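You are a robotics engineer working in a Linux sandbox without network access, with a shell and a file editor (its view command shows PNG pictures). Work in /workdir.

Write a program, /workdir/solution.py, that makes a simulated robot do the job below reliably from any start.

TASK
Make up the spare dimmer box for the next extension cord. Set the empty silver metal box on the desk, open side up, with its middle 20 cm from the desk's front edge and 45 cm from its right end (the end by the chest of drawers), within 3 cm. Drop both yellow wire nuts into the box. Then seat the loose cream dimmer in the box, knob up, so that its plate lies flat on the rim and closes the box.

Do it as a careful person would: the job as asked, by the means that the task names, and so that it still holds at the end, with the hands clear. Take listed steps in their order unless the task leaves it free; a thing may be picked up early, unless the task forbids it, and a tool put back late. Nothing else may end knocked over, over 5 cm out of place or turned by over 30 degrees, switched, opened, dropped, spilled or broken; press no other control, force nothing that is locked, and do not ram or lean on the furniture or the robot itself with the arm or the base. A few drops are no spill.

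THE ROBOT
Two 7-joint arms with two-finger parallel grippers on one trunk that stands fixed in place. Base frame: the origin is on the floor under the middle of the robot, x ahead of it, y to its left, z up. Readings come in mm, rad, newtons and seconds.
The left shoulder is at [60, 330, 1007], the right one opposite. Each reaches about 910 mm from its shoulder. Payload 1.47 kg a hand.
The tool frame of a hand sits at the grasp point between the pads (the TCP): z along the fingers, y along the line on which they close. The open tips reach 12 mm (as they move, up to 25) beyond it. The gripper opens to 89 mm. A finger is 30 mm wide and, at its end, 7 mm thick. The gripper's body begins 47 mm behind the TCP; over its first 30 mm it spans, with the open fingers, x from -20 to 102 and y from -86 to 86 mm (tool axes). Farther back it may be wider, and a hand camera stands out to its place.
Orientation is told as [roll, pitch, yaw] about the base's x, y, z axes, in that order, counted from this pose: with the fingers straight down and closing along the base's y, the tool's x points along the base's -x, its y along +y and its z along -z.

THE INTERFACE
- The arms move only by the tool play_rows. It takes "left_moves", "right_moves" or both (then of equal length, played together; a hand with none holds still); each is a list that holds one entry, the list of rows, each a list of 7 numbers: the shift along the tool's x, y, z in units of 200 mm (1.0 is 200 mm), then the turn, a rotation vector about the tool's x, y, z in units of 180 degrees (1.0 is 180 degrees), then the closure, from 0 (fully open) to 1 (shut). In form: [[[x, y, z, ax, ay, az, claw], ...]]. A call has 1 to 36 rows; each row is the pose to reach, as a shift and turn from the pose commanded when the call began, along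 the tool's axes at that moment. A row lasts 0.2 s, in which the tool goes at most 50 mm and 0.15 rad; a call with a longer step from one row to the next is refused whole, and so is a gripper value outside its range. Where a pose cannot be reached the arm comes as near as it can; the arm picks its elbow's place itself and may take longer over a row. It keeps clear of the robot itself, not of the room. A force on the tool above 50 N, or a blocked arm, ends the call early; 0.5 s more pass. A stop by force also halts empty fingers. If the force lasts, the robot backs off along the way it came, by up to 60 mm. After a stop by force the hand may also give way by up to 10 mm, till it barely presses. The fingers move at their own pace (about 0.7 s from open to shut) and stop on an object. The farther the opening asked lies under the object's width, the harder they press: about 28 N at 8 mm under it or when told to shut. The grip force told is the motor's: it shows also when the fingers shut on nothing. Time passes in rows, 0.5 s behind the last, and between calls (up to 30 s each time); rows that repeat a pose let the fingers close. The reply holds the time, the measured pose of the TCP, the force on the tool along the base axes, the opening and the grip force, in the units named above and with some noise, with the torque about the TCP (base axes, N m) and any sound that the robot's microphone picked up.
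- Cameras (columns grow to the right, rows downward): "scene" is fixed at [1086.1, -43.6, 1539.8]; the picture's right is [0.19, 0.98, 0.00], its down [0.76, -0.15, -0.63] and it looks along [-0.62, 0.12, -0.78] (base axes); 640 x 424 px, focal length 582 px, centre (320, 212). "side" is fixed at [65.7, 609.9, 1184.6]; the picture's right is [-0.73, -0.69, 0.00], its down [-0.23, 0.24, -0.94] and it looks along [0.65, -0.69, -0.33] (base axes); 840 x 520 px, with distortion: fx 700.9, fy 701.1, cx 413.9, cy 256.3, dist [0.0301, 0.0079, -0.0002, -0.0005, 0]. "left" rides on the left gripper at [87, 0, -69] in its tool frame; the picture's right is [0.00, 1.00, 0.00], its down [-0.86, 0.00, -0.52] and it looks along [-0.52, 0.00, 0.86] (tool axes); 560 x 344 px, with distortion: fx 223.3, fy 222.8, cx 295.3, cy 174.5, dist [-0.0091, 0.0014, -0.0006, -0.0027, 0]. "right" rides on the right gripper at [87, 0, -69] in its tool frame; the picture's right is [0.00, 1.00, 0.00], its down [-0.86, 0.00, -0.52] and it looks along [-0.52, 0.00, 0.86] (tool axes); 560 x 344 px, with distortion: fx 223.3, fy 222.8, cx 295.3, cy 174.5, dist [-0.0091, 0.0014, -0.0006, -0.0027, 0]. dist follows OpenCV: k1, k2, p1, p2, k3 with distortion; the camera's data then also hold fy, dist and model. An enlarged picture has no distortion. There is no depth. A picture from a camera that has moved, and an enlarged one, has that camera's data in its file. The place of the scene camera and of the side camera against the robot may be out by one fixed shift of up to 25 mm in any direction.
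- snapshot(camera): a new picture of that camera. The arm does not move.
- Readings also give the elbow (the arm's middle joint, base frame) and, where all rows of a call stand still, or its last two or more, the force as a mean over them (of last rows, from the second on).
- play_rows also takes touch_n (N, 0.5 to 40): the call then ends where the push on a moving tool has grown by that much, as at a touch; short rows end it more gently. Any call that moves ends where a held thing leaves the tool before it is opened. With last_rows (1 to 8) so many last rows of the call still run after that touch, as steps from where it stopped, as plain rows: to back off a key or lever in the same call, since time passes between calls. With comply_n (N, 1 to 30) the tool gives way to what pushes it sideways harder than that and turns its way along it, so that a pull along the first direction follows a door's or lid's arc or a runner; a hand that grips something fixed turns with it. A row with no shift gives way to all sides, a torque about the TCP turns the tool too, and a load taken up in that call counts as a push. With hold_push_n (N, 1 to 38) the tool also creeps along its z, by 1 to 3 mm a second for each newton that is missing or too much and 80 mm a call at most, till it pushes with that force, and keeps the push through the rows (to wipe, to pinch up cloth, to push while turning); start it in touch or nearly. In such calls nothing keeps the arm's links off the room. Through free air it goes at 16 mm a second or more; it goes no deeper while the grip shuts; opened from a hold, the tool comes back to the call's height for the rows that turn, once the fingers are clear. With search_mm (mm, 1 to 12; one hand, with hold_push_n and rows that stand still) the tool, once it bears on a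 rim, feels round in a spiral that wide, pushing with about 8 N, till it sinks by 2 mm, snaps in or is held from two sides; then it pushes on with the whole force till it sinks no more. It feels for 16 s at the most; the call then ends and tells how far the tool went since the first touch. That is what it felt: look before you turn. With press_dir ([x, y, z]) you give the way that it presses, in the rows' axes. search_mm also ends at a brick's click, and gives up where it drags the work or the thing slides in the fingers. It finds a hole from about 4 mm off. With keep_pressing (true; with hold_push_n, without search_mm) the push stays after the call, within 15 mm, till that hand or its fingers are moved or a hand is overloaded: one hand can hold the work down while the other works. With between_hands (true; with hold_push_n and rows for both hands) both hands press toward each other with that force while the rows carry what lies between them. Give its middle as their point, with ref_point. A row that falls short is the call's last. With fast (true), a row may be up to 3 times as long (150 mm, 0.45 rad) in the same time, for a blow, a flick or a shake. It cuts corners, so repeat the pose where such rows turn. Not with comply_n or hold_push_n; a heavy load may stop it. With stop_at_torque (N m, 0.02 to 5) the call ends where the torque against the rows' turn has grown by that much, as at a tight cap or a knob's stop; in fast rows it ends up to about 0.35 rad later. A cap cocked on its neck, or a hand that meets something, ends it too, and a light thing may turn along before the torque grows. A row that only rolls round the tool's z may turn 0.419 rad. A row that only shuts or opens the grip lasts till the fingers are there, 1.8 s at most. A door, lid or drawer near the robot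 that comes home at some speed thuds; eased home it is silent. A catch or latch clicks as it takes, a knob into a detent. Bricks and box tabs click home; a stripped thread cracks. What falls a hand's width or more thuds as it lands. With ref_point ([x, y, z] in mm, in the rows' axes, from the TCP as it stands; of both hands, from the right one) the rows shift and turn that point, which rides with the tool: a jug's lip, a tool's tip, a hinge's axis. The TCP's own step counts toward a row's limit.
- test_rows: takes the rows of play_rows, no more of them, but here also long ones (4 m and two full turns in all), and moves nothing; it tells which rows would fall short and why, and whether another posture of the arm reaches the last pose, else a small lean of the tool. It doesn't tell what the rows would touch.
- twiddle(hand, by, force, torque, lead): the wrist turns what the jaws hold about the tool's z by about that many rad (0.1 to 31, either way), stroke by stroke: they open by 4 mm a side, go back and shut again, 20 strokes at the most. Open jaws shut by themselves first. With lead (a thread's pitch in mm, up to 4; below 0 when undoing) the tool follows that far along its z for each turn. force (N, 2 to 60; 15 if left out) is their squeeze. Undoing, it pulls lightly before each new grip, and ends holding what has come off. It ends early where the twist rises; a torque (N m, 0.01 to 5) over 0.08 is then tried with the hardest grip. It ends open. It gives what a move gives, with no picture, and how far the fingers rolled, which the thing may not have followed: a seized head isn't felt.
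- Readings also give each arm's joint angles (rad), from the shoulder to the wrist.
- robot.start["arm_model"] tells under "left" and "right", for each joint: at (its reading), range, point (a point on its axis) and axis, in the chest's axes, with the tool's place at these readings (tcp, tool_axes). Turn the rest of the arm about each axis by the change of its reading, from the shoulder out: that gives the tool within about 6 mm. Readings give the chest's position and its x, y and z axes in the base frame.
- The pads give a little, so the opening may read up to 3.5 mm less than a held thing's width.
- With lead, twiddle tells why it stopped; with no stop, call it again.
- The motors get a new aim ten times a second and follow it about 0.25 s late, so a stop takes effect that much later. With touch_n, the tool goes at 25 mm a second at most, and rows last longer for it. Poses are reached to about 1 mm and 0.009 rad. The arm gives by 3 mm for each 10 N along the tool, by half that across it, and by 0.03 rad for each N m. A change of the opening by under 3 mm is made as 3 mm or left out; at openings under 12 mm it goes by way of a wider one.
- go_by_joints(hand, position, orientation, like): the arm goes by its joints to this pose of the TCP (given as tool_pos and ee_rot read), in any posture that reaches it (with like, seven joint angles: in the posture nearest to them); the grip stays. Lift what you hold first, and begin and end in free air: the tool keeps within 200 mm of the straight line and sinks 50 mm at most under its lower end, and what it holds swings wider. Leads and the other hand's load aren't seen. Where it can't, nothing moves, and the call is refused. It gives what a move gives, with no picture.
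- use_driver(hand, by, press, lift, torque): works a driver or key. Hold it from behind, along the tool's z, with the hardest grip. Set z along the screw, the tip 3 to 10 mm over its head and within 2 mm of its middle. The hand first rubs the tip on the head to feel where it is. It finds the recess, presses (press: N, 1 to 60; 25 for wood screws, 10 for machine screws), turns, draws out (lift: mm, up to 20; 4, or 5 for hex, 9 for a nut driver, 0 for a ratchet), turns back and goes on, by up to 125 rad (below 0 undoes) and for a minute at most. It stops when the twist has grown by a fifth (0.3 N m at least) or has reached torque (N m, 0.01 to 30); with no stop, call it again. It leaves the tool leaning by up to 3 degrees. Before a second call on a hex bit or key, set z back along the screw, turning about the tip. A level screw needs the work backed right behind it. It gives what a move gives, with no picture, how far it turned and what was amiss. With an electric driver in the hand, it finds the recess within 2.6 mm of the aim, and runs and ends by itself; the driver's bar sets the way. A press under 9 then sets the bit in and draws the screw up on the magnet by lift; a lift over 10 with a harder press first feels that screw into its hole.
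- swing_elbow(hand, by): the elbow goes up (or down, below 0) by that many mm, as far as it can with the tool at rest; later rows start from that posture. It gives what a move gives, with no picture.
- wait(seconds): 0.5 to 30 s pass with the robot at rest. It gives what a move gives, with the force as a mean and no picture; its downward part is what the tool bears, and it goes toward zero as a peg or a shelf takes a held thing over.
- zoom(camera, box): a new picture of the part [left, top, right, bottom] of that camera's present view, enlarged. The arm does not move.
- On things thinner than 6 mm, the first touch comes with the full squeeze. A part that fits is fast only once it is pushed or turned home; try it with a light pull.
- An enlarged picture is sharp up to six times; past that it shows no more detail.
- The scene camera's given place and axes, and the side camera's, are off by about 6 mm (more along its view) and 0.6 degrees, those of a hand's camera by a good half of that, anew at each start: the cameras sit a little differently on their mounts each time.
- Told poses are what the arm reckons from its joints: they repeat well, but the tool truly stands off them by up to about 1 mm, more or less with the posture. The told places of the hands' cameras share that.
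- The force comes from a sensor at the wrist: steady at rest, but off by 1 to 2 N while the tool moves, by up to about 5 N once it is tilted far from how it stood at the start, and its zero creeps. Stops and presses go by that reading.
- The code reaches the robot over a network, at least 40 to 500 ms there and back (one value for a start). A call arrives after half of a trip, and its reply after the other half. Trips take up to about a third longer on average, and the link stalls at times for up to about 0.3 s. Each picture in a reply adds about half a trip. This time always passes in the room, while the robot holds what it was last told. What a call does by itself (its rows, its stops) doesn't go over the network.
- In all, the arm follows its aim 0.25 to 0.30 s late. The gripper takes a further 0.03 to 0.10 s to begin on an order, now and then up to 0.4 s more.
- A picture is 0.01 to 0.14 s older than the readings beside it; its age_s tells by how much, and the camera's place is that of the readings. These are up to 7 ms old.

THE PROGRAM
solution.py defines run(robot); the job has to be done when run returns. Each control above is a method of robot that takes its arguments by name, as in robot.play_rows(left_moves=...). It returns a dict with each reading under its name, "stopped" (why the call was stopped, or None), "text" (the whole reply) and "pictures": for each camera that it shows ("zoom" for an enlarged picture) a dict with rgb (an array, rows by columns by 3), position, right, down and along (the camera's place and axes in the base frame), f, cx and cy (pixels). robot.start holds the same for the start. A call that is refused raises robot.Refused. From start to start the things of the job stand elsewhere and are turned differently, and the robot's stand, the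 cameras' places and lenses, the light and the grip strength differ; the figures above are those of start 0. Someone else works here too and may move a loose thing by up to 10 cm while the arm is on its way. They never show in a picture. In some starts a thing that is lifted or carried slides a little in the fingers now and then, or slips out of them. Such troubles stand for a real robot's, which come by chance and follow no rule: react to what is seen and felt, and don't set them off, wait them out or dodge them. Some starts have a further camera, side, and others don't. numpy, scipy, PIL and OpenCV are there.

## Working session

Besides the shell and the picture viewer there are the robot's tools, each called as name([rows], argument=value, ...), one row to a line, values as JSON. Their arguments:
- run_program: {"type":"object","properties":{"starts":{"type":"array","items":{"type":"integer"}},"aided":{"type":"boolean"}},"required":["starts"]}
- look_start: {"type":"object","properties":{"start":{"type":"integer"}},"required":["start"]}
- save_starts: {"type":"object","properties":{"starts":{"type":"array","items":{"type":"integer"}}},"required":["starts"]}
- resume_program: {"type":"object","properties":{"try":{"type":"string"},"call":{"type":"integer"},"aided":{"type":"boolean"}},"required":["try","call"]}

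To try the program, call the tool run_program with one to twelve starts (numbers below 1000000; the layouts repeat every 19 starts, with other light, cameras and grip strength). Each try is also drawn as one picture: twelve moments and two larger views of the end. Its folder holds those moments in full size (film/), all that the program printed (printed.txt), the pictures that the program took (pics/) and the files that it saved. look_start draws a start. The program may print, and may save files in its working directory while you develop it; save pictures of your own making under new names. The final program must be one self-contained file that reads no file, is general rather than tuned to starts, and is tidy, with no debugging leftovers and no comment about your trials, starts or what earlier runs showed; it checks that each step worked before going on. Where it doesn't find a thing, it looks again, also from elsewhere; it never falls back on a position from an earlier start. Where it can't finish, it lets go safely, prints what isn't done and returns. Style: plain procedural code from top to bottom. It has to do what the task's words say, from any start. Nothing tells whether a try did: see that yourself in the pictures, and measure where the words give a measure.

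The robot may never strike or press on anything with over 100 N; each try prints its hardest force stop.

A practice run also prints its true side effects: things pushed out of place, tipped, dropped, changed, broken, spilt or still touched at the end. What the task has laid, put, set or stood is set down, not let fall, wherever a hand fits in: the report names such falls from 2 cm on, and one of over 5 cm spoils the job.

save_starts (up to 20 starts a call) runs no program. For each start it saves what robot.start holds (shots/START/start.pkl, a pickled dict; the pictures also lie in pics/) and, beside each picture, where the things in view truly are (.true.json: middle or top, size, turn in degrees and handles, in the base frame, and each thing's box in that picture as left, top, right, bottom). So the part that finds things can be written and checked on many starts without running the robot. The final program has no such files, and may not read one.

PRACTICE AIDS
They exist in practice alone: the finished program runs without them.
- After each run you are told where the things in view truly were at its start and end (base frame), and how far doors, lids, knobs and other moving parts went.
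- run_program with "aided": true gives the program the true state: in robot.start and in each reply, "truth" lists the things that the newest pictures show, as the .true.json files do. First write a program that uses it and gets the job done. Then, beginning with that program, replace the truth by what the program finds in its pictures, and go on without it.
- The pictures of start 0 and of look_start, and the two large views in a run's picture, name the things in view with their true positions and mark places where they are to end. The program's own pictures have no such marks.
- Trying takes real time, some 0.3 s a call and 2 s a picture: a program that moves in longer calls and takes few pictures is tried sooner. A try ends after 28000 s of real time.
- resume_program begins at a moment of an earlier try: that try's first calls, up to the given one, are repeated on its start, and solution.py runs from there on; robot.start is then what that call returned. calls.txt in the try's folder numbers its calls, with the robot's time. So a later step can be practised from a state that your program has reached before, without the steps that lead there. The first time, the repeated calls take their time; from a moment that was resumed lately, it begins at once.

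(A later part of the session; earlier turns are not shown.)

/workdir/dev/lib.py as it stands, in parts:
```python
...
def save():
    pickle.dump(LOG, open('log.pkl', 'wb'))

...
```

View /workdir/pics/m.png

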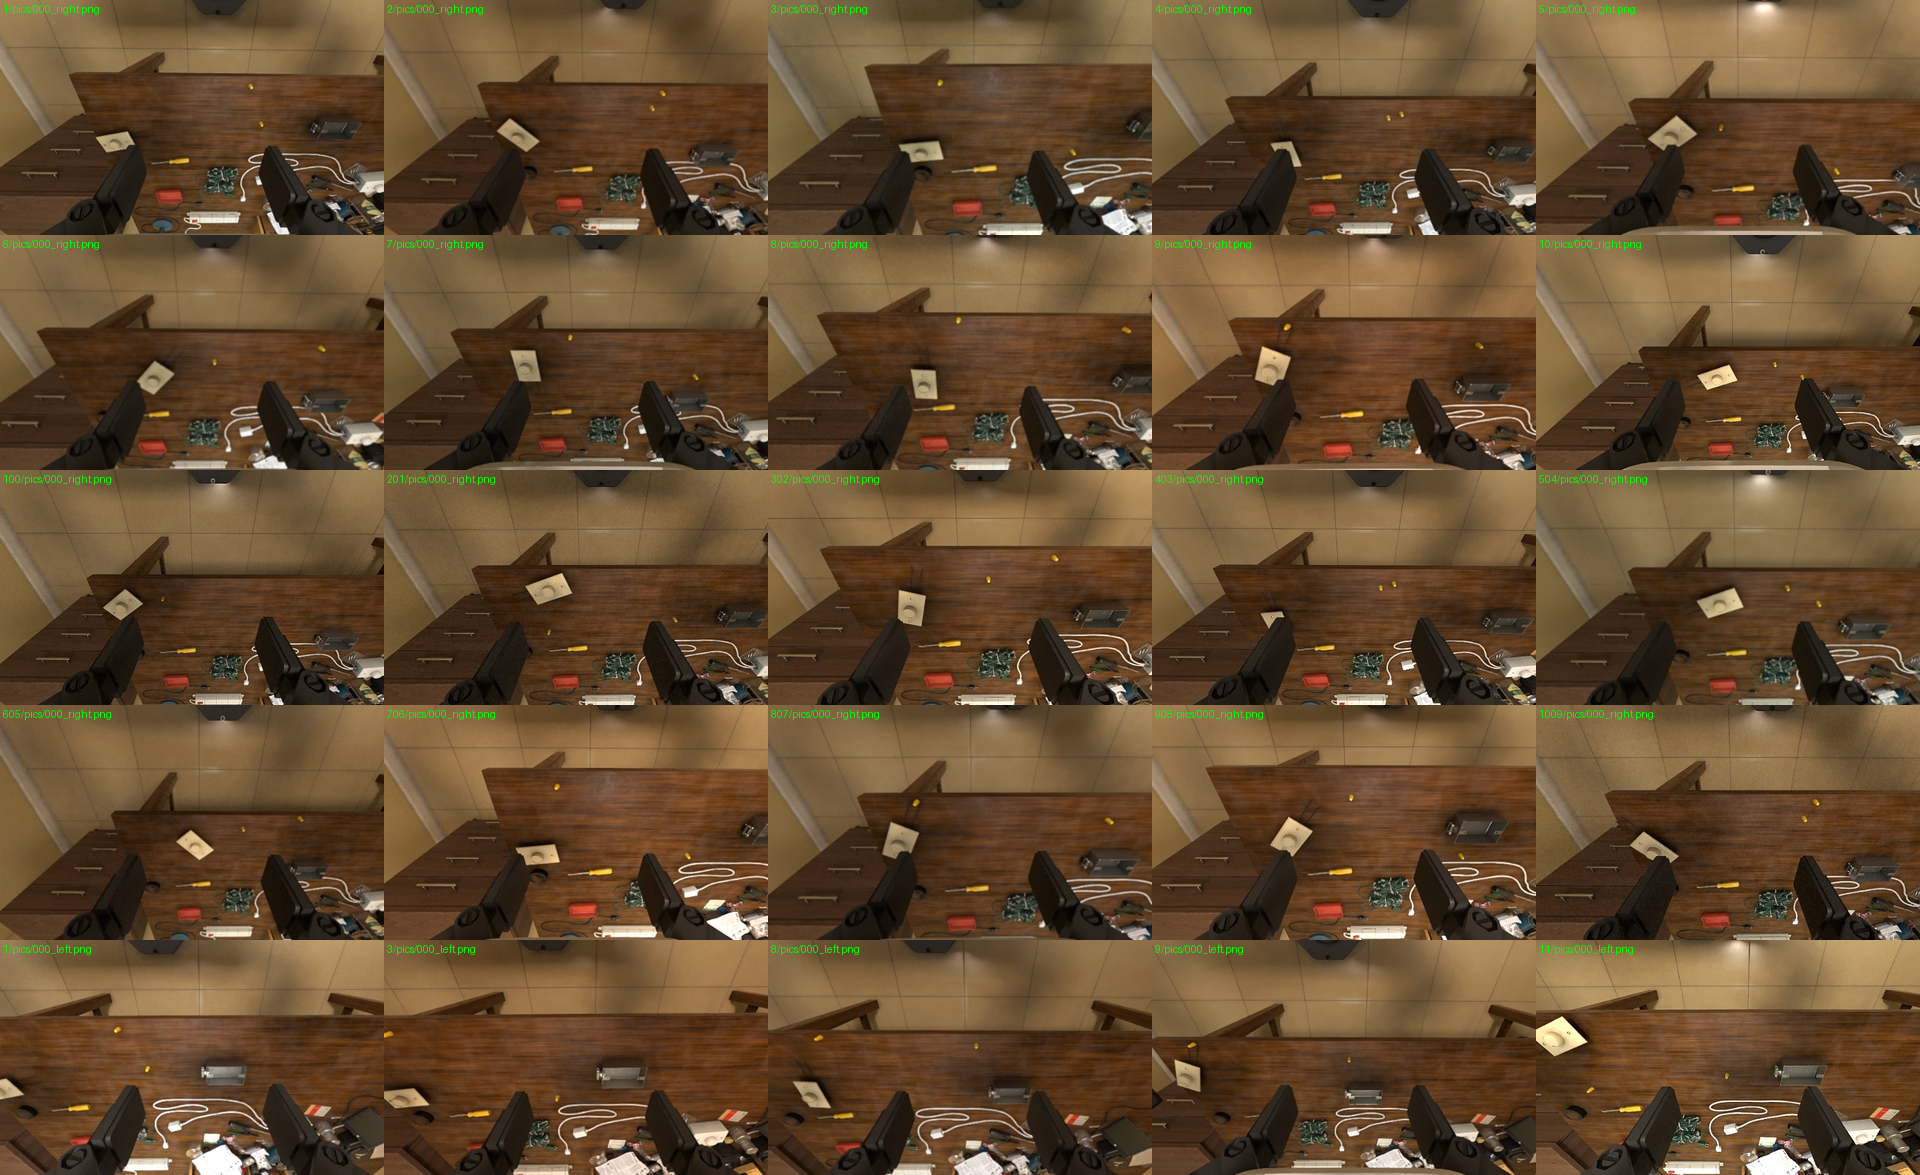

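```bash
cd /workdir; grep -m1 "touch 0.00" runs/003_start0/printed.txt; cat > dev/aided.py <<'E'
import pickle
import numpy as np
from scipy.spatial.transform import Rotation as Rot

DESK = 760.0
DOWN = np.diag([1.0, -1.0, -1.0])
S = {}
LOG = []
OUT = open('log.txt', 'w')
def pr(*a):
    print(*a, file=OUT, flush=True)

def axes(psi, tilt):
    return Rot.from_euler('yz', [-tilt, psi]).as_matrix() @ DOWN

def pose(h):
    r = S['r']
    return np.array(r[h + '_tool_pos'], float), Rot.from_euler('xyz', r[h + '_ee_rot']).as_matrix() @ np.diag([-1.0, 1, -1])

def tips(o):
    return np.interp(o, [0, 13, 27, 45, 62, 71, 80, 89], [24.6, 25.6, 25.5, 23.9, 20.7, 18.7, 15.9, 12.6])

def move(h, p=None, psi=None, tilt=None, gap=None, step=40.0, hold=1, tag='', **kw):
    robot = S['robot']
    a = S[h]
    p0, R0 = pose(h)
    q0 = np.r_[p0, a['psi'], a['tilt']]
    q1 = np.r_[p0 if p is None else p, a['psi'] if psi is None else psi, a['tilt'] if tilt is None else tilt]
    if gap is not None:
        a['gap'] = gap
    d = q1 - q0
    n = int(max(1, np.ceil(np.linalg.norm(d[:3]) / step), np.ceil(np.linalg.norm(d[3:]) / 0.125)))
    Q = [q0 + d * k / n for k in list(range(1, n + 1)) + [n] * hold]
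    for i in range(0, len(Q), 22):
        p0, R0 = pose(h)
        rows = [[*(R0.T @ (q[:3] - p0) / 200), *(Rot.from_matrix(R0.T @ axes(*q[3:])).as_rotvec() / np.pi), 1 - a['gap'] / 89] for q in Q[i:i + 22]]
        r = S['r'] = robot.play_rows(**{h + '_moves': [np.array(rows).tolist()]}, **kw)
        if r['stopped']:
            break
    p, R = pose(h)
    psi_m = np.arctan2(R[0, 1], -R[1, 1])
    ref = Q[min(i + 11, len(Q) - 1)][3]
    a['psi'] = ref + (psi_m - ref + np.pi) % (2 * np.pi) - np.pi
    a['tilt'] = np.arctan2(R[2, 0], -R[2, 2])
    extra = {k: r[k] for k in r if k not in S['keys'] and 'mean' not in k and 'allow' not in k}
    pr(tag, h, 't', r['t'], r[h + '_tool_pos'], 'err', (p - q1[:3]).round(1), round(a['psi'], 3), round(a['tilt'], 3), 'F', r[h + '_force'], 'o', r[h + '_opening'], r[h + '_grasp_force'], 'j7', r[h + '_joint angles'][6], 'elb', r[h + '_elbow'], r['stopped'] or '', extra or '')
    return r

def look(h, P=None, half=100, tag=''):
    robot = S['robot']
    c = robot.start['pictures'][h]
    H, W = c['rgb'].shape[:2]
    box = [0, 0, W, H]
    p, R = pose(h)
    if P is not None:
        d = S[h]['camR'].T @ (R.T @ (np.asarray(P) - p) - S[h]['camp'])
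        u, v = c['cx'] + c['f'] * d[0] / d[2], c['cy'] + c['f'] * d[1] / d[2]
        sv = min(H / 2, c['f'] * half / d[2] * np.linalg.norm(d) / d[2])
        su = sv * W / H
        u, v = np.clip(u, su, W - su), np.clip(v, sv, H - sv)
        box = [u - su, v - sv, u + su, v + sv]
    r = robot.zoom(camera=h, box=[int(round(x)) for x in box])
    LOG.append(dict(tag=tag, hand=h, pic=r['pictures']['zoom'], truth=r.get('truth'), p=p, R=R, gap=S['r'][h + '_opening']))
    for t in r['truth']:
        if t['name'] in ('galvanized metal box', 'cream dimmer', 'desk front strip'):
            S[t['name']] = t
    S['nuts'] = [t for t in r['truth'] if t['name'] == 'yellow wire nut']
    pr('   look', tag, [(t['name'][:6], t['centre'], t['yaw'], t['tilt']) for t in r['truth'] if t['name'] in ('galvanized metal box', 'cream dimmer', 'yellow wire nut')])

def cam_to(h, P, psi, tilt, **kw):
    return move(h, np.asarray(P) - axes(psi, tilt) @ S[h]['camp'], psi, tilt, **kw)

def box():
    t = S['galvanized metal box']
    a = np.radians(t['yaw'])
    return np.array(t['centre'][:2]) - 8.4 * np.array([np.cos(a), np.sin(a)]), a

def park(h):
    cam_to(h, [600, 330 if h == 'left' else -280, 1180], 0, 0.25, tag='park')

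def job(robot):
    S.update(robot=robot, r=robot.start, keys=set(robot.start))
    for h, sg in (('right', -1), ('left', 1)):
        p, R = pose(h)
        c = robot.start['pictures'][h]
        S[h] = dict(psi=-sg * np.pi, tilt=0, gap=89, camp=R.T @ (c['position'] - p), camR=R.T @ np.c_[c['right'], c['down'], c['along']])
    for h, sg in (('right', -1), ('left', 1)):
        y = 280 if h == 'left' else -230
        cam_to(h, [540, y, 1020], -sg * 2.6, 0.0)
        look(h, tag='cal')
        cam_to(h, [620, y, 1020], -sg * 1.3, 0.4)
        look(h, tag='cal')
        cam_to(h, [680, y, 1020], 0, 0.25)
        look(h, tag='cal')
        park(h)
        look(h, tag='survey')
    top = S['desk front strip']['top']
    goal = np.array([top[0] + 60 - 4, top[1] - 420])
    h = 'left'
    for k in range(3):
        for j in range(3):
            b, a = box()
            tilt = 0.1 if b[0] > 740 else 0.22
            cam_to(h, [*b, DESK + 230], a, tilt, gap=89)
            look(h, tag='box_wide')
            look(h, [*b, DESK + 41], 85, tag='box_top')
            if np.linalg.norm(box()[0] - b) > 4:
                continue
            move(h, [*b, DESK + 70], a, tilt)
            look(h, tag='box_near')
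            if np.linalg.norm(box()[0] - b) < 4:
                break
        move(h, [*b, DESK + 30], a, tilt, step=5, touch_n=6)
        move(h, gap=55, hold=1)
        r = move(h, [*b, DESK + 58], a, tilt, step=15)
        look(h, tag='box_held')
        r = move(h, [*goal, DESK + 58], 0, tilt, step=25)
        look(h, tag='box_held')
        if not r['stopped'] and r[h + '_opening'] > 60:
            move(h, [*goal, DESK + 26], 0, tilt, step=4, touch_n=4)
        move(h, gap=89)
        move(h, pose(h)[0] + [0, 0, 50])
        cam_to(h, [*goal, DESK + 230], 0, 0.25)
        look(h, [*goal, DESK + 41], 85, tag='box_top')
        if np.linalg.norm(box()[0] - goal) < 12:
            break
    for n in range(2):
        for k in range(3):
            allnuts = []
            for hh in ('left', 'right'):
                if pose(hh)[0][2] < 1050:
                    park(hh)
                look(hh, tag='survey')
                allnuts += S['nuts']
            b, a = box()
            out = [t for t in allnuts if abs(t['centre'][0] - b[0]) > 56 or abs(t['centre'][1] - b[1]) > 34]
            if not out:
                break
            q = np.array(out[0]['centre'][:2])
            h = 'left' if q[1] > 0 else 'right'
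            near = lambda: min(S['nuts'], key=lambda t: np.linalg.norm(t['centre'][:2] - q))
            tilt = 0.25
            for j in range(3):
                cam_to(h, [*q, DESK + 200], 0, tilt, gap=32)
                look(h, [*q, DESK + 8], 60, tag='nut_top')
                q0, q = q, np.array(near()['centre'][:2])
                if np.linalg.norm(q - q0) > 4:
                    continue
                R = axes(0, tilt)
                g = np.array([*q, DESK + (7.5 if near()['tilt'] < 30 else 5)]) - R[:, 2] * 25.5
                move(h, g + [0, 0, 25], 0, tilt)
                look(h, [*q, DESK + 8], 40, tag='nut_near')
                q0, q = q, np.array(near()['centre'][:2])
                if np.linalg.norm(q - q0) < 3:
                    break
            move(h, g, 0, tilt, step=5, touch_n=5)
            move(h, gap=0)
            move(h, g + [0, 0, 55], 0, tilt, step=20)
            look(h, pose(h)[0] + R[:, 2] * 22, 30, tag='nut_held')
            e = np.array([b[0] + (24, -2)[n], b[1], DESK + 13]) - R[:, 2] * 25.5
            r = move(h, e + [-12, 0, 50], 0, tilt, step=30)
            look(h, tag='nut_over')
            ok = r[h + '_opening'] > 4
            if ok:
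                move(h, e, 0, tilt, step=5, touch_n=4)
                move(h, gap=20)
                look(h, tag='nut_in')
            move(h, pose(h)[0] + [-12, 0, 50])
            cam_to(h, [*b, DESK + 230], 0, 0.25)
            move(h, gap=89)
            look(h, [*b, DESK + 41], 85, tag='box_top')
            if ok:
                break
    park('left')
    h = 'right'
    b, a = box()
    cam_to(h, [*b, DESK + 200], 0, 0.25)
    look(h, [*b, DESK + 41], 85, tag='box_top')
    tilt = 0.22
    for k in range(3):
        for j in range(3):
            d = np.array(S['cream dimmer']['centre'][:2])
            psi = np.radians(S['cream dimmer']['yaw'])
            if psi > 2.85:
                psi -= 2 * np.pi
            cam_to(h, [*d, DESK + 230], 0, 0.25, gap=89)
            look(h, [*d, DESK + 20], 140, tag='dim_top')
            if np.linalg.norm(S['cream dimmer']['centre'][:2] - d) > 4:
                continue
            g = np.array([*d, DESK + 21]) - axes(psi, tilt)[:, 2] * 12
            move(h, g + [0, 0, 50], psi, tilt)
            look(h, tag='dim_near')
            if np.linalg.norm(S['cream dimmer']['centre'][:2] - d) < 3:
                break
        move(h, g, psi, tilt, step=5, touch_n=5)
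        move(h, gap=56)
        look(h, tag='dim_held')
        move(h, g + [0, 0, 30], psi, tilt, step=15)
        look(h, tag='dim_held')
        def way(s, z, deg):
            th = np.radians(deg)
            D = axes(0, th)
            return np.array([b[0] - s, b[1], DESK + z]) + D[:, 0] * 23 - D[:, 2] * 14 - axes(0, th + tilt)[:, 2] * 12, 0, th + tilt
        r = move(h, g + [0, 0, 30], 0, tilt)
        if r[h + '_opening'] > 62 and not r['stopped']:
            p = way(-15, 75, 0)[0]
            r = move(h, p + [0, -110, 0], 0, tilt, step=25)
            look(h, tag='dim_held')
        for w in [(-15, 75, 0), (-15, 140, 55), (-15, 105, 55), (45, 105, 55), (60, 100, 55), (50, 80, 55), (40, 64, 50), (32, 55, 35), (26, 48, 20), (23, 44, 0)]:
            if r[h + '_opening'] < 62 or r['stopped']:
                break
            r = move(h, *way(*w), step=10, hold=0, tag=str(w))
            if w in ((-15, 75, 0), (-15, 140, 55), (23, 44, 0)):
                look(h, tag='dim_over')
        else:
            r = move(h, *way(23, 24, 0), step=1.5, touch_n=4, tag='seat')
            pr(r[h + '_ft_torque'])
            look(h, tag='dim_seat')
            move(h, gap=89)
            move(h, pose(h)[0] + [0, 0, 50])
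            cam_to(h, [*b, DESK + 200], 0, 0.25)
            look(h, [*b, DESK + 41], 100, tag='final')
            pr([t for t in LOG[-1]['truth'] if 'lead' in t['name'] or t['name'] == 'cream dimmer'])
            break
        look(h, tag='dim_lost')
        move(h, gap=89)
        move(h, pose(h)[0] + [0, 0, 50])
        park(h)
        look(h, tag='survey')

def run(robot):
    try:
        job(robot)
    finally:
        pickle.dump(LOG, open('log.pkl', 'wb'))
E
cp dev/aided.py solution.py
```

```text
touch 0.00 t 13.1 [560.0, -100.1, 772.7] [0.003, 0.0, -3.14] F [0.1, -0.2, 0.7] T [0.0, 0.01, 0.01] open 88.7 0.1 stopped in row 16 (right hand): the force on the tool changed by as much as was asked; the commanded pose now lies on the row's line, as far along as the tool got [1.3, 0.885, -1.025, 1.843, 0.918, 0.977, -0.14]
```

run_program(starts=[1,5,7,9], aided=true)

```text
start 1: the program ran to its end; ended at 152 s after 106 calls; force stops 0; side effects: none; picture: runs/009_start1/film.png
truly, at the start (base frame, mm): galvanized metal box middle [570.0, 327.0, 780.0], turned -90.0 degrees; desk front strip top [550.0, 400.0, 760.0], turned -90.0 degrees; yellow wire nut middle [438.0, 42.0, 769.0], turned 113.0 degrees; yellow wire nut middle [565.0, 98.0, 769.0], turned -9.0 degrees; cream dimmer middle [635.0, -387.0, 773.0], turned -77.0 degrees; near clamp screw middle [559.0, 268.0, 787.0], turned to -0.0 degrees (shut 720.0, open 0.0); clamp strap middle [570.0, 268.0, 785.0], slid to 0.1 (shut 2.0, open 0.0); far clamp screw middle [582.0, 268.0, 787.0], turned to -0.0 degrees (shut 720.0, open 0.0)
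truly, at the end (base frame, mm): galvanized metal box middle [616.0, -21.0, 780.0], turned 0.0 degrees; desk front strip top [550.0, 400.0, 760.0], turned -90.0 degrees; yellow wire nut middle [629.0, -20.0, 772.0], turned 109.0 degrees; yellow wire nut middle [607.0, -20.0, 772.0], turned -13.0 degrees; cream dimmer middle [608.0, -21.0, 794.0], turned 0.0 degrees; second plate screw middle [567.0, -21.0, 806.0], turned to 0.0 degrees (shut 1080.0, open 0.0); cream dimmer knob middle [608.0, -21.0, 815.0], turned to 0.0 degrees (shut 0.0, open 300.0); spare dimmer lead middle [578.0, -2.0, 772.0]; spare dimmer lead middle [578.0, -40.0, 772.0]; first plate screw middle [650.0, -21.0, 807.0], turned to -0.0 degrees (shut 1080.0, open 0.0); far clamp screw middle [675.0, -9.0, 787.0], turned to 0.0 degrees (shut 720.0, open 0.0); near clamp screw middle [675.0, -32.0, 787.0], turned to 0.0 degrees (shut 720.0, open 0.0); clamp strap middle [675.0, -21.0, 785.0], slid to 0.1 (shut 2.0, open 0.0); string light bundle middle [796.0, -12.0, 782.0], turned -78.0 degrees; short screwdriver middle [740.0, -218.0, 769.0], turned -82.0 degrees; string light wire middle [848.0, -105.0, 766.0]
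truly, parts that move: near clamp screw turns from 720 (shut) to 0 (open) degrees: -0 at the start, -0 to -0 on the way, 0 at the end; clamp strap slides from 2 (shut) to 0 (open) mm: 0.1 at the start, 0.1 to 0.1 on the way, 0.1 at the end; far clamp screw turns from 720 (shut) to 0 (open) degrees: -0 at the start, -0 to -0 on the way, 0 at the end; cream dimmer knob turns from 0 (shut) to 300 (open) degrees: 0 at the start, 0 to 0 on the way, 0 at the end; second plate screw turns from 1080 (shut) to 0 (open) degrees: -0 at the start, -0 to -0 on the way, 0 at the end; first plate screw turns from 1080 (shut) to 0 (open) degrees: -0 at the start, -0 to -0 on the way, -0 at the end; near clamp screw turns from 720 (shut) to 0 (open) degrees: -0 at the start, -0 to -0 on the way, -0 at the end; near clamp screw turns from 720 (shut) to 0 (open) degrees: 0 at the start, 0 to 0 on the way, 0 at the end

start 5: the program crashed; ended at 27 s after 23 calls; force stops 0; side effects: none; picture: runs/009_start5/film.png
truly, at the start (base frame, mm): galvanized metal box middle [761.0, 431.0, 780.0], turned -90.0 degrees; desk front strip top [650.0, 450.0, 760.0], turned -90.0 degrees; yellow wire nut middle [750.0, 170.0, 769.0], turned -45.0 degrees; yellow wire nut middle [578.0, -194.0, 769.0], turned 92.0 degrees; cream dimmer middle [596.0, -321.0, 773.0], turned 128.0 degrees; cream dimmer knob middle [596.0, -321.0, 794.0], turned to 0.0 degrees (shut 0.0, open 300.0); spare dimmer lead middle [632.0, -385.0, 762.0]; spare dimmer lead middle [649.0, -372.0, 762.0]
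truly, at the end (base frame, mm): galvanized metal box middle [761.0, 431.0, 780.0], turned -90.0 degrees; desk front strip top [650.0, 450.0, 760.0], turned -90.0 degrees; yellow wire nut middle [750.0, 170.0, 769.0], turned -45.0 degrees; yellow wire nut middle [578.0, -194.0, 769.0], turned 92.0 degrees; cream dimmer middle [596.0, -321.0, 773.0], turned 128.0 degrees; near clamp screw middle [750.0, 372.0, 787.0], turned to -0.0 degrees (shut 720.0, open 0.0); clamp strap middle [761.0, 372.0, 785.0], slid to 0.1 (shut 2.0, open 0.0); far clamp screw middle [773.0, 372.0, 787.0], turned to -0.0 degrees (shut 720.0, open 0.0); cream dimmer knob middle [596.0, -321.0, 794.0], turned to 0.0 degrees (shut 0.0, open 300.0); extension cord middle [870.0, 297.0, 764.0]; spare dimmer lead middle [632.0, -385.0, 762.0]; spare dimmer lead middle [649.0, -372.0, 762.0]; extension cord middle [910.0, 433.0, 766.0]; extension cord socket middle [942.0, 206.0, 772.0], turned 20.0 degrees; long screwdriver middle [974.0, 530.0, 771.0], turned 67.0 degrees; screw bag middle [895.0, 589.0, 765.0], its own corners [[848.0, 575.0, 765.0], [909.0, 542.0, 764.0], [940.0, 601.0, 765.0], [881.0, 633.0, 766.0]], 100% lying open
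truly, parts that move: cream dimmer knob turns from 0 (shut) to 300 (open) degrees: 0 at the start, 0 to 0 on the way, 0 at the end; first plate screw turns from 1080 (shut) to 0 (open) degrees: -0 at the start, -0 to -0 on the way, -0 at the end; second plate screw turns from 1080 (shut) to 0 (open) degrees: -0 at the start, -0 to -0 on the way, -0 at the end; clamp strap slides from 2 (shut) to 0 (open) mm: 0.1 at the start, 0.1 to 0.1 on the way, 0.1 at the end; near clamp screw turns from 720 (shut) to 0 (open) degrees: -0 at the start, -0 to -0 on the way, -0 at the end; far clamp screw turns from 720 (shut) to 0 (open) degrees: -0 at the start, -0 to -0 on the way, -0 at the end
Traceback (most recent call last):
  File "solution.py", line 233, in run
    job(robot)
    ~~~^^^^^^^
  File "solution.py", line 113, in job
    move(h, [*b, DESK + 30], a, tilt, step=5, touch_n=6)
    ~~~~^^^^^^^^^^^^^^^^^^^^^^^^^^^^^^^^^^^^^^^^^^^^^^^^
  File "solution.py", line 37, in move
    r = S['r'] = robot.play_rows(**{h + '_moves': [np.array(rows).tolist()]}, **kw)
                 ~~~~~~~~~~~~~~~^^^^^^^^^^^^^^^^^^^^^^^^^^^^^^^^^^^^^^^^^^^^^^^^^^^
Refused: row 1 steps farther than a row can; nothing moved

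start 7: the program crashed; ended at 23 s after 23 calls; force stops 0; side effects: none; picture: runs/009_start7/film.png
truly, at the start (base frame, mm): galvanized metal box middle [715.0, 261.0, 780.0], turned -90.0 degrees; desk front strip top [600.0, 400.0, 760.0], turned -90.0 degrees; yellow wire nut middle [615.0, 271.0, 769.0], turned -170.0 degrees; yellow wire nut middle [473.0, -132.0, 769.0], turned -106.0 degrees; cream dimmer middle [563.0, -267.0, 773.0], turned 180.0 degrees; cream dimmer knob middle [563.0, -267.0, 794.0], turned to 0.0 degrees (shut 0.0, open 300.0); spare dimmer lead middle [636.0, -257.0, 762.0]; spare dimmer lead middle [636.0, -278.0, 762.0]
truly, at the end (base frame, mm): galvanized metal box middle [715.0, 261.0, 780.0], turned -90.0 degrees; desk front strip top [600.0, 400.0, 760.0], turned -90.0 degrees; yellow wire nut middle [615.0, 271.0, 769.0], turned -170.0 degrees; yellow wire nut middle [473.0, -132.0, 769.0], turned -106.0 degrees; cream dimmer middle [563.0, -267.0, 773.0], turned 180.0 degrees; near clamp screw middle [704.0, 202.0, 787.0], turned to -0.0 degrees (shut 720.0, open 0.0); clamp strap middle [715.0, 202.0, 785.0], slid to 0.1 (shut 2.0, open 0.0); far clamp screw middle [726.0, 202.0, 787.0], turned to -0.0 degrees (shut 720.0, open 0.0); extension cord middle [820.0, 247.0, 764.0]; cream dimmer knob middle [563.0, -267.0, 794.0], turned to 0.0 degrees (shut 0.0, open 300.0); extension cord middle [860.0, 384.0, 766.0]; spare dimmer lead middle [636.0, -278.0, 762.0]; spare dimmer lead middle [636.0, -257.0, 762.0]; long screwdriver middle [924.0, 480.0, 771.0], turned 67.0 degrees; screw bag middle [845.0, 539.0, 765.0], its own corners [[798.0, 525.0, 765.0], [859.0, 492.0, 764.0], [890.0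, 551.0, 765.0], [831.0, 583.0, 766.0]], 100% lying open; extension cord socket middle [892.0, 157.0, 772.0], turned 20.0 degrees
truly, parts that move: cream dimmer knob turns from 0 (shut) to 300 (open) degrees: 0 at the start, 0 to 0 on the way, 0 at the end; second plate screw turns from 1080 (shut) to 0 (open) degrees: -0 at the start, -0 to -0 on the way, -0 at the end; first plate screw turns from 1080 (shut) to 0 (open) degrees: -0 at the start, -0 to -0 on the way, -0 at the end; near clamp screw turns from 720 (shut) to 0 (open) degrees: -0 at the start, -0 to -0 on the way, -0 at the end; clamp strap slides from 2 (shut) to 0 (open) mm: 0.1 at the start, 0.1 to 0.1 on the way, 0.1 at the end; far clamp screw turns from 720 (shut) to 0 (open) degrees: -0 at the start, -0 to -0 on the way, -0 at the end
Traceback (most recent call last):
  File "solution.py", line 233, in run
    job(robot)
    ~~~^^^^^^^
  File "solution.py", line 113, in job
    move(h, [*b, DESK + 30], a, tilt, step=5, touch_n=6)
    ~~~~^^^^^^^^^^^^^^^^^^^^^^^^^^^^^^^^^^^^^^^^^^^^^^^^
  File "solution.py", line 37, in move
    r = S['r'] = robot.play_rows(**{h + '_moves': [np.array(rows).tolist()]}, **kw)
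                 ~~~~~~~~~~~~~~~^^^^^^^^^^^^^^^^^^^^^^^^^^^^^^^^^^^^^^^^^^^^^^^^^^^
Refused: row 1 steps farther than a row can; nothing moved

start 9: the program ran to its end; ended at 128 s after 106 calls; force stops 0; side effects: none; picture: runs/009_start9/film.png
truly, at the start (base frame, mm): galvanized metal box middle [657.0, 190.0, 780.0], turned -90.0 degrees; desk front strip top [600.0, 400.0, 760.0], turned -90.0 degrees; yellow wire nut middle [522.0, 144.0, 769.0], turned 19.0 degrees; yellow wire nut middle [472.0, -330.0, 769.0], turned -7.0 degrees; cream dimmer middle [582.0, -389.0, 773.0], turned -27.0 degrees; spare dimmer lead middle [522.0, -347.0, 762.0]; second plate screw middle [545.0, -370.0, 786.0], turned to -0.0 degrees (shut 1080.0, open 0.0); spare dimmer lead middle [512.0, -365.0, 762.0]; cream dimmer knob middle [582.0, -389.0, 794.0], turned to 0.0 degrees (shut 0.0, open 300.0); first plate screw middle [619.0, -408.0, 786.0], turned to -0.0 degrees (shut 1080.0, open 0.0); near clamp screw middle [646.0, 131.0, 787.0], turned to -0.0 degrees (shut 720.0, open 0.0); clamp strap middle [657.0, 131.0, 785.0], slid to 0.1 (shut 2.0, open 0.0); short screwdriver middle [790.0, -218.0, 769.0], turned -82.0 degrees; far clamp screw middle [669.0, 131.0, 787.0], turned to -0.0 degrees (shut 720.0, open 0.0)
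truly, at the end (base frame, mm): galvanized metal box middle [665.0, -20.0, 780.0], turned 0.0 degrees; desk front strip top [600.0, 400.0, 760.0], turned -90.0 degrees; yellow wire nut middle [681.0, -20.0, 772.0], turned 17.0 degrees; yellow wire nut middle [653.0, -19.0, 772.0], turned -11.0 degrees; cream dimmer middle [656.0, -20.0, 795.0], turned 0.0 degrees; second plate screw middle [614.0, -20.0, 807.0], turned to 0.0 degrees (shut 1080.0, open 0.0); cream dimmer knob middle [656.0, -20.0, 816.0], turned to 0.0 degrees (shut 0.0, open 300.0); spare dimmer lead middle [628.0, -1.0, 772.0]; spare dimmer lead middle [628.0, -39.0, 772.0]; first plate screw middle [697.0, -20.0, 807.0], turned to 0.0 degrees (shut 1080.0, open 0.0); near clamp screw middle [725.0, -32.0, 787.0], turned to 0.0 degrees (shut 720.0, open 0.0); far clamp screw middle [725.0, -9.0, 787.0], turned to 0.0 degrees (shut 720.0, open 0.0); clamp strap middle [725.0, -20.0, 785.0], slid to 0.1 (shut 2.0, open 0.0); string light bundle middle [846.0, -12.0, 782.0], turned -78.0 degrees; short screwdriver middle [790.0, -218.0, 769.0], turned -82.0 degrees; string light wire middle [898.0, -105.0, 766.0]
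truly, parts that move: second plate screw turns from 1080 (shut) to 0 (open) degrees: -0 at the start, -0 to -0 on the way, 0 at the end; cream dimmer knob turns from 0 (shut) to 300 (open) degrees: 0 at the start, 0 to 0 on the way, 0 at the end; first plate screw turns from 1080 (shut) to 0 (open) degrees: -0 at the start, -0 to -0 on the way, 0 at the end; near clamp screw turns from 720 (shut) to 0 (open) degrees: -0 at the start, -0 to -0 on the way, 0 at the end; clamp strap slides from 2 (shut) to 0 (open) mm: 0.1 at the start, 0.1 to 0.1 on the way, 0.1 at the end; far clamp screw turns from 720 (shut) to 0 (open) degrees: -0 at the start, -0 to -0 on the way, 0 at the end
```

```bash
cd /workdir; grep -v look runs/009_start5/log.txt | cut -c1-330; echo; grep -v look runs/009_start7/log.txt | tail -3| cut -c1-330; echo; grep -v look runs/009_start1/log.txt | tail -21 | cut -c1-170;  grep -E "seat|^\[" runs/009_start9/log.txt | cut -c1-700
```

```text
 right t 2.1 [614.0, -274.1, 950.7] err [ 0.3 -0.4 -0.6] 2.604 0.004 F [0.3, 0.0, 0.3] o 88.8 0.0 j7 -2.822 elb [195.0, -218.8, 1248.1]  
 right t 5.9 [606.6, -280.0, 924.0] err [-0.   0.4  0.7] 1.298 0.398 F [0.2, -0.3, -0.2] o 88.8 0.0 j7 -1.892 elb [193.9, -229.1, 1253.0]  
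 right t 9.6 [614.1, -229.4, 932.2] err [ 0.1  1.2 -0. ] -0.0 0.251 F [0.0, -0.3, -0.1] o 88.8 0.1 j7 -0.421 elb [146.0, -126.0, 1206.1]  
park right t 12.0 [533.6, -282.1, 1092.2] err [-0.4 -1.5 -0. ] 0.0 0.251 F [0.2, -0.4, -0.4] o 88.8 0.0 j7 -0.438 elb [77.1, -148.8, 1242.9]  
 left t 16.5 [614.8, 324.7, 949.7] err [ 0.2  0.5 -0.7] -2.601 0.003 F [-0.1, 0.1, 0.0] o 88.8 0.1 j7 3.06 elb [237.0, 137.0, 1147.9]  
 left t 18.3 [613.6, 324.0, 948.3] err [ 7.2 -7.  26.2] -2.498 0.03 F [0.1, 0.0, 0.3] o 88.8 0.1 j7 3.063 elb [284.1, 136.0, 1038.0]  {'left hand out of reach, approached as far as the arm can': 'row 2 (row 2: joint 7 at its end (1 is at the shoulder); short by 2.0 mm and 0.14 rad)'}
 left t 19.8 [613.5, 324.1, 948.6] err [ 0.3 43.5 17.5] -2.498 0.031 F [-0.2, 0.0, -0.2] o 88.8 0.1 j7 3.063 elb [283.8, 136.0, 1039.1]  {'left hand out of reach, approached as far as the arm can': 'row 1 (row 1: joint 7 at its end (1 is at the shoulder); short by 2.0 mm and 0.122 rad)'}
park left t 21.4 [613.5, 324.1, 948.6] err [  80.3   -6.5 -142.5] -2.498 0.031 F [-0.3, 0.0, -0.1] o 88.8 0.2 j7 3.063 elb [283.8, 136.0, 1039.1]  {'left hand out of reach, approached as far as the arm can': 'row 1 (row 1: joint 7 at its end (1 is at the shoulder); short by 8.0 mm and 0.122 rad)'}
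 left t 22.9 [613.5, 324.1, 948.6] err [-148.1 -194.6   36.5] -2.498 0.031 F [-0.1, -0.1, 0.0] o 88.8 0.0 j7 3.063 elb [283.8, 136.0, 1039.1]  {'left hand out of reach, approached as far as the arm can': 'row 1 (row 1: joint 7 at its end (1 is at the shoulder); short by 31.0 mm and 0.122 rad)'}
 left t 24.9 [613.5, 324.1, 948.6] err [-147.5 -115.3  118.6] -2.498 0.031 F [0.0, -0.1, -0.1] o 88.8 0.1 j7 3.063 elb [283.8, 136.0, 1039.1]  {'left hand out of reach, approached as far as the arm can': 'row 1 (row 1: joint 7 at its end (1 is at the shoulder); short by 28.0 mm and 0.122 rad)'}

park left t 19.1 [613.5, 324.5, 947.3] err [  79.5   -5.7 -143.8] -2.493 0.033 F [0.0, -0.1, 0.3] o 88.8 0.0 j7 3.065 elb [282.0, 135.0, 1042.1]  {'left hand out of reach, approached as far as the arm can': 'row 1 (row 1: joint 7 at its end (1 is at the shoulder); short by 8.0 mm and 0.122 rad)'}
 left t 20.2 [613.5, 324.5, 947.3] err [-101.7  -13.5   44.2] -2.493 0.033 F [0.0, 0.0, 0.3] o 88.8 0.0 j7 3.065 elb [282.0, 135.0, 1042.1]  {'left hand out of reach, approached as far as the arm can': 'row 1 (row 1: joint 7 at its end (1 is at the shoulder); short by 14.0 mm and 0.122 rad)'}
 left t 21.6 [613.5, 324.5, 947.3] err [-101.5   55.1  117.3] -2.493 0.033 F [-0.1, -0.1, 0.2] o 88.8 0.1 j7 3.065 elb [282.0, 135.0, 1042.1]  {'left hand out of reach, approached as far as the arm can': 'row 1 (row 1: joint 7 at its end (1 is at the shoulder); short by 21.0 mm and 0.122 rad)'}

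 right t 115.2 [634.4, -384.4, 792.4] err [-0.   0.  -0.3] -1.345 0.218 F [0.2, 0.1, -0.2] o 88.8 0.0 j7 1.08 elb [258.9, -227.2, 1201.9]  
 right t 116.4 [634.0, -384.7, 792.9] err [-0.4 -0.3  0.5] -1.346 0.218 F [0.2, -0.2, 0.3] o 68.8 26.7 j7 1.079 elb [258.0, -226.9, 1204.0]  
 right t 118.1 [634.3, -384.7, 822.5] err [-0.1 -0.3 -0.2] -1.343 0.218 F [0.1, 0.2, -1.4] o 68.8 26.4 j7 1.093 elb [248.0, -230.1, 1215.0]  
 right t 121.6 [634.9, -383.9, 822.9] err [0.5 0.5 0.2] -0.002 0.223 F [0.2, 0.1, -1.8] o 68.8 27.6 j7 -0.344 elb [228.9, -302.9, 1250.9]  
 right t 124.8 [642.2, -129.7, 860.5] err [-0.8  0.3 -0.2] 0.004 0.218 F [-0.2, 1.0, -2.3] o 68.8 26.4 j7 0.236 elb [212.2, -227.1, 1241.1]  
(-15, 75, 0) right t 128.3 [643.5, -20.5, 859.9] err [ 0.5 -0.5 -0.8] 0.002 0.22 F [0.3, 0.0, -1.4] o 68.8 27.0 j7 0.428 elb [223.0, -187.0, 1211.0]  
(-15, 140, 55) right t 131.2 [613.5, -19.4, 932.0] err [0.3 0.6 0.6] -0.002 1.18 F [-0.5, 0.3, -1.6] o 68.8 27.1 j7 1.157 elb [53.0, -63.8, 1139.0]  
(-15, 105, 55) right t 133.1 [613.0, -20.4, 896.1] err [-0.2 -0.4 -0.3] -0.002 1.183 F [-0.4, 0.0, -2.2] o 68.8 27.1 j7 1.201 elb [58.0, -52.0, 1113.0]  
(45, 105, 55) right t 135.1 [553.1, -20.7, 896.9] err [-0.1 -0.7  0.5] 0.0 1.18 F [-0.7, -0.1, -2.2] o 68.8 26.9 j7 1.197 elb [-1.0, -60.0, 1118.0]  
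(60, 100, 55) right t 136.4 [537.8, -19.2, 891.4] err [-0.4  0.8 -0. ] 0.001 1.176 F [-0.3, 0.1, -2.5] o 68.8 27.1 j7 1.211 elb [-14.0, -62.8, 1115.0]  
(50, 80, 55) right t 138.0 [548.7, -20.1, 871.0] err [ 0.5 -0.1 -0.4] 0.002 1.178 F [-0.5, 0.2, -1.9] o 68.8 26.9 j7 1.23 elb [-1.1, -53.2, 1098.1]  
(40, 64, 50) right t 139.2 [560.8, -20.1, 856.5] err [-0.2 -0.1  0.4] -0.002 1.091 F [-0.3, -0.1, -2.2] o 68.8 27.2 j7 1.192 elb [27.9, -58.0, 1123.9]  
(32, 55, 35) right t 140.6 [578.0, -19.7, 847.8] err [0.5 0.3 0. ] -0.003 0.834 F [-0.5, 0.6, -2.0] o 68.8 27.4 j7 1.045 elb [94.0, -108.1, 1202.0]  
(26, 48, 20) right t 142.1 [591.7, -19.5, 839.0] err [-0.3  0.5 -0.1] 0.0 0.571 F [-0.1, 0.3, -1.7] o 68.8 27.2 j7 0.892 elb [159.8, -173.0, 1240.1]  
(23, 44, 0) right t 143.5 [604.3, -20.0, 829.6] err [-0.7  0.  -0.1] 0.008 0.218 F [-0.1, 0.3, -1.6] o 68.8 26.9 j7 0.52 elb [213.0, -199.9, 1225.9]  
seat right t 147.3 [606.0, -20.7, 813.8] err [ 1.  -0.7  4.1] -0.002 0.216 F [-0.2, 0.5, -0.9] o 68.8 27.3 j7 0.532 elb [219.0, -193.8, 1219.1] stopped in row 14 (right h
[-0.07, -0.07, -0.02]
 right t 148.8 [606.0, -20.8, 813.7] err [ 0.  -0.1 -0.1] -0.003 0.22 F [0.2, 0.3, -0.3] o 88.8 0.2 j7 0.529 elb [219.1, -195.0, 1219.9]  
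 right t 150.2 [605.9, -20.3, 863.8] err [-0.1  0.5  0.1] -0.003 0.22 F [0.0, 0.2, -0.2] o 88.8 0.1 j7 0.541 elb [204.9, -206.1, 1236.0]  
 right t 151.6 [539.4, -19.7, 871.2] err [-0.9 -0.3 -0.5] -0.005 0.25 F [-0.2, 0.6, -0.4] o 88.8 0.1 j7 0.681 elb [161.1, -228.1, 1268.0]  
[{'name': 'cream dimmer', 'centre': [608.0, -21.0, 794.0], 'size': [114.0, 69.0, 26.0], 'yaw': 0.0, 'tilt': 1, 'foot_top_z': [780.0, 808.0]}, {'name': 'spare dimmer lead'
seat right t 124.0 [654.3, -20.7, 814.9] err [ 0.3 -0.7  5.2] -0.004 0.222 F [-0.1, 1.0, 0.4] o 68.8 21.6 j7 0.038 elb [195.0, -95.0, 1131.0] stopped in row 14 (right hand): the force on the tool changed by as much as was asked; the commanded pose now lies on the row's line, as far along as the tool got {'stopped in row 14 (right hand)': "the force on the tool changed by as much as was asked; the commanded pose now lies on the row's line, as far along as the tool got"}
[-0.14, 0.03, -0.03]
   look dim_seat [('galvan', [665.0, -20.0, 780.0], 0.0, 0), ('yellow', [681.0, -20.0, 772.0], 17.0, 0), ('yellow', [653.0, -19.0, 772.0], -11.0, 0), ('cream ', [656.0, -20.0, 795.0], 0.0, 0)]
[{'name': 'cream dimmer', 'centre': [656.0, -20.0, 795.0], 'size': [114.0, 69.0, 26.0], 'yaw': 0.0, 'tilt': 0, 'foot_top_z': [782.0, 808.0]}, {'name': 'spare dimmer lead', 'centre': [628.0, -1.0, 772.0], 'corners': [[664.0, 10.0, 764.0], [664.0, 10.0, 764.0], [607.0, -3.0, 770.0], [606.0, -8.0, 778.0]], 'top_z': 789.0}, {'name': 'spare dimmer lead', 'centre': [628.0, -39.0, 772.0], 'corners': [[664.0, -50.0, 764.0], [606.0, -32.0, 778.0], [607.0, -36.0, 770.0], [664.0, -50.0, 764.0]], 'top_z': 789.0}]
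```

```bash
cd /workdir; cat > dev/view.py <<'E'
import pickle,sys,glob
from PIL import Image, ImageDraw
def sheet(items,cols,w,out='pics/m.png'):
    ims=[]
    for name,a in items:
        i=Image.fromarray(a).convert('RGB');i=i.resize((w,int(i.height*w/i.width)),Image.LANCZOS);ImageDraw.Draw(i).text((3,3),name,fill=(0,255,0));ims.append(i)
    H=max(i.height for i in ims)
    M=Image.new('RGB',(w*min(cols,len(ims)),H*((len(ims)+cols-1)//cols)))
    for k,i in enumerate(ims): M.paste(i,(w*(k%cols),H*(k//cols)))
    M.save(out)
if __name__=='__main__':
    cols,w,tags=int(sys.argv[1]),int(sys.argv[2]),sys.argv[3].split(',')
    it=[]
    for d in sys.argv[4:]:
        for k,e in enumerate(pickle.load(open(d+'/log.pkl','rb'))):
            if tags==['all'] or e['tag'] in tags or str(k) in tags: it.append((f"{d[5:]} {k} {e['tag']}",e['pic']['rgb']))
    sheet(it,cols,w)
E
python3 dev/view.py 5 392 0,1,2,3,7,9,10,11,13,16,17,18,19,20,21,24,25,31,32,33,36,37,38,39,40 runs/009_start9
```

```text
(no output)
```

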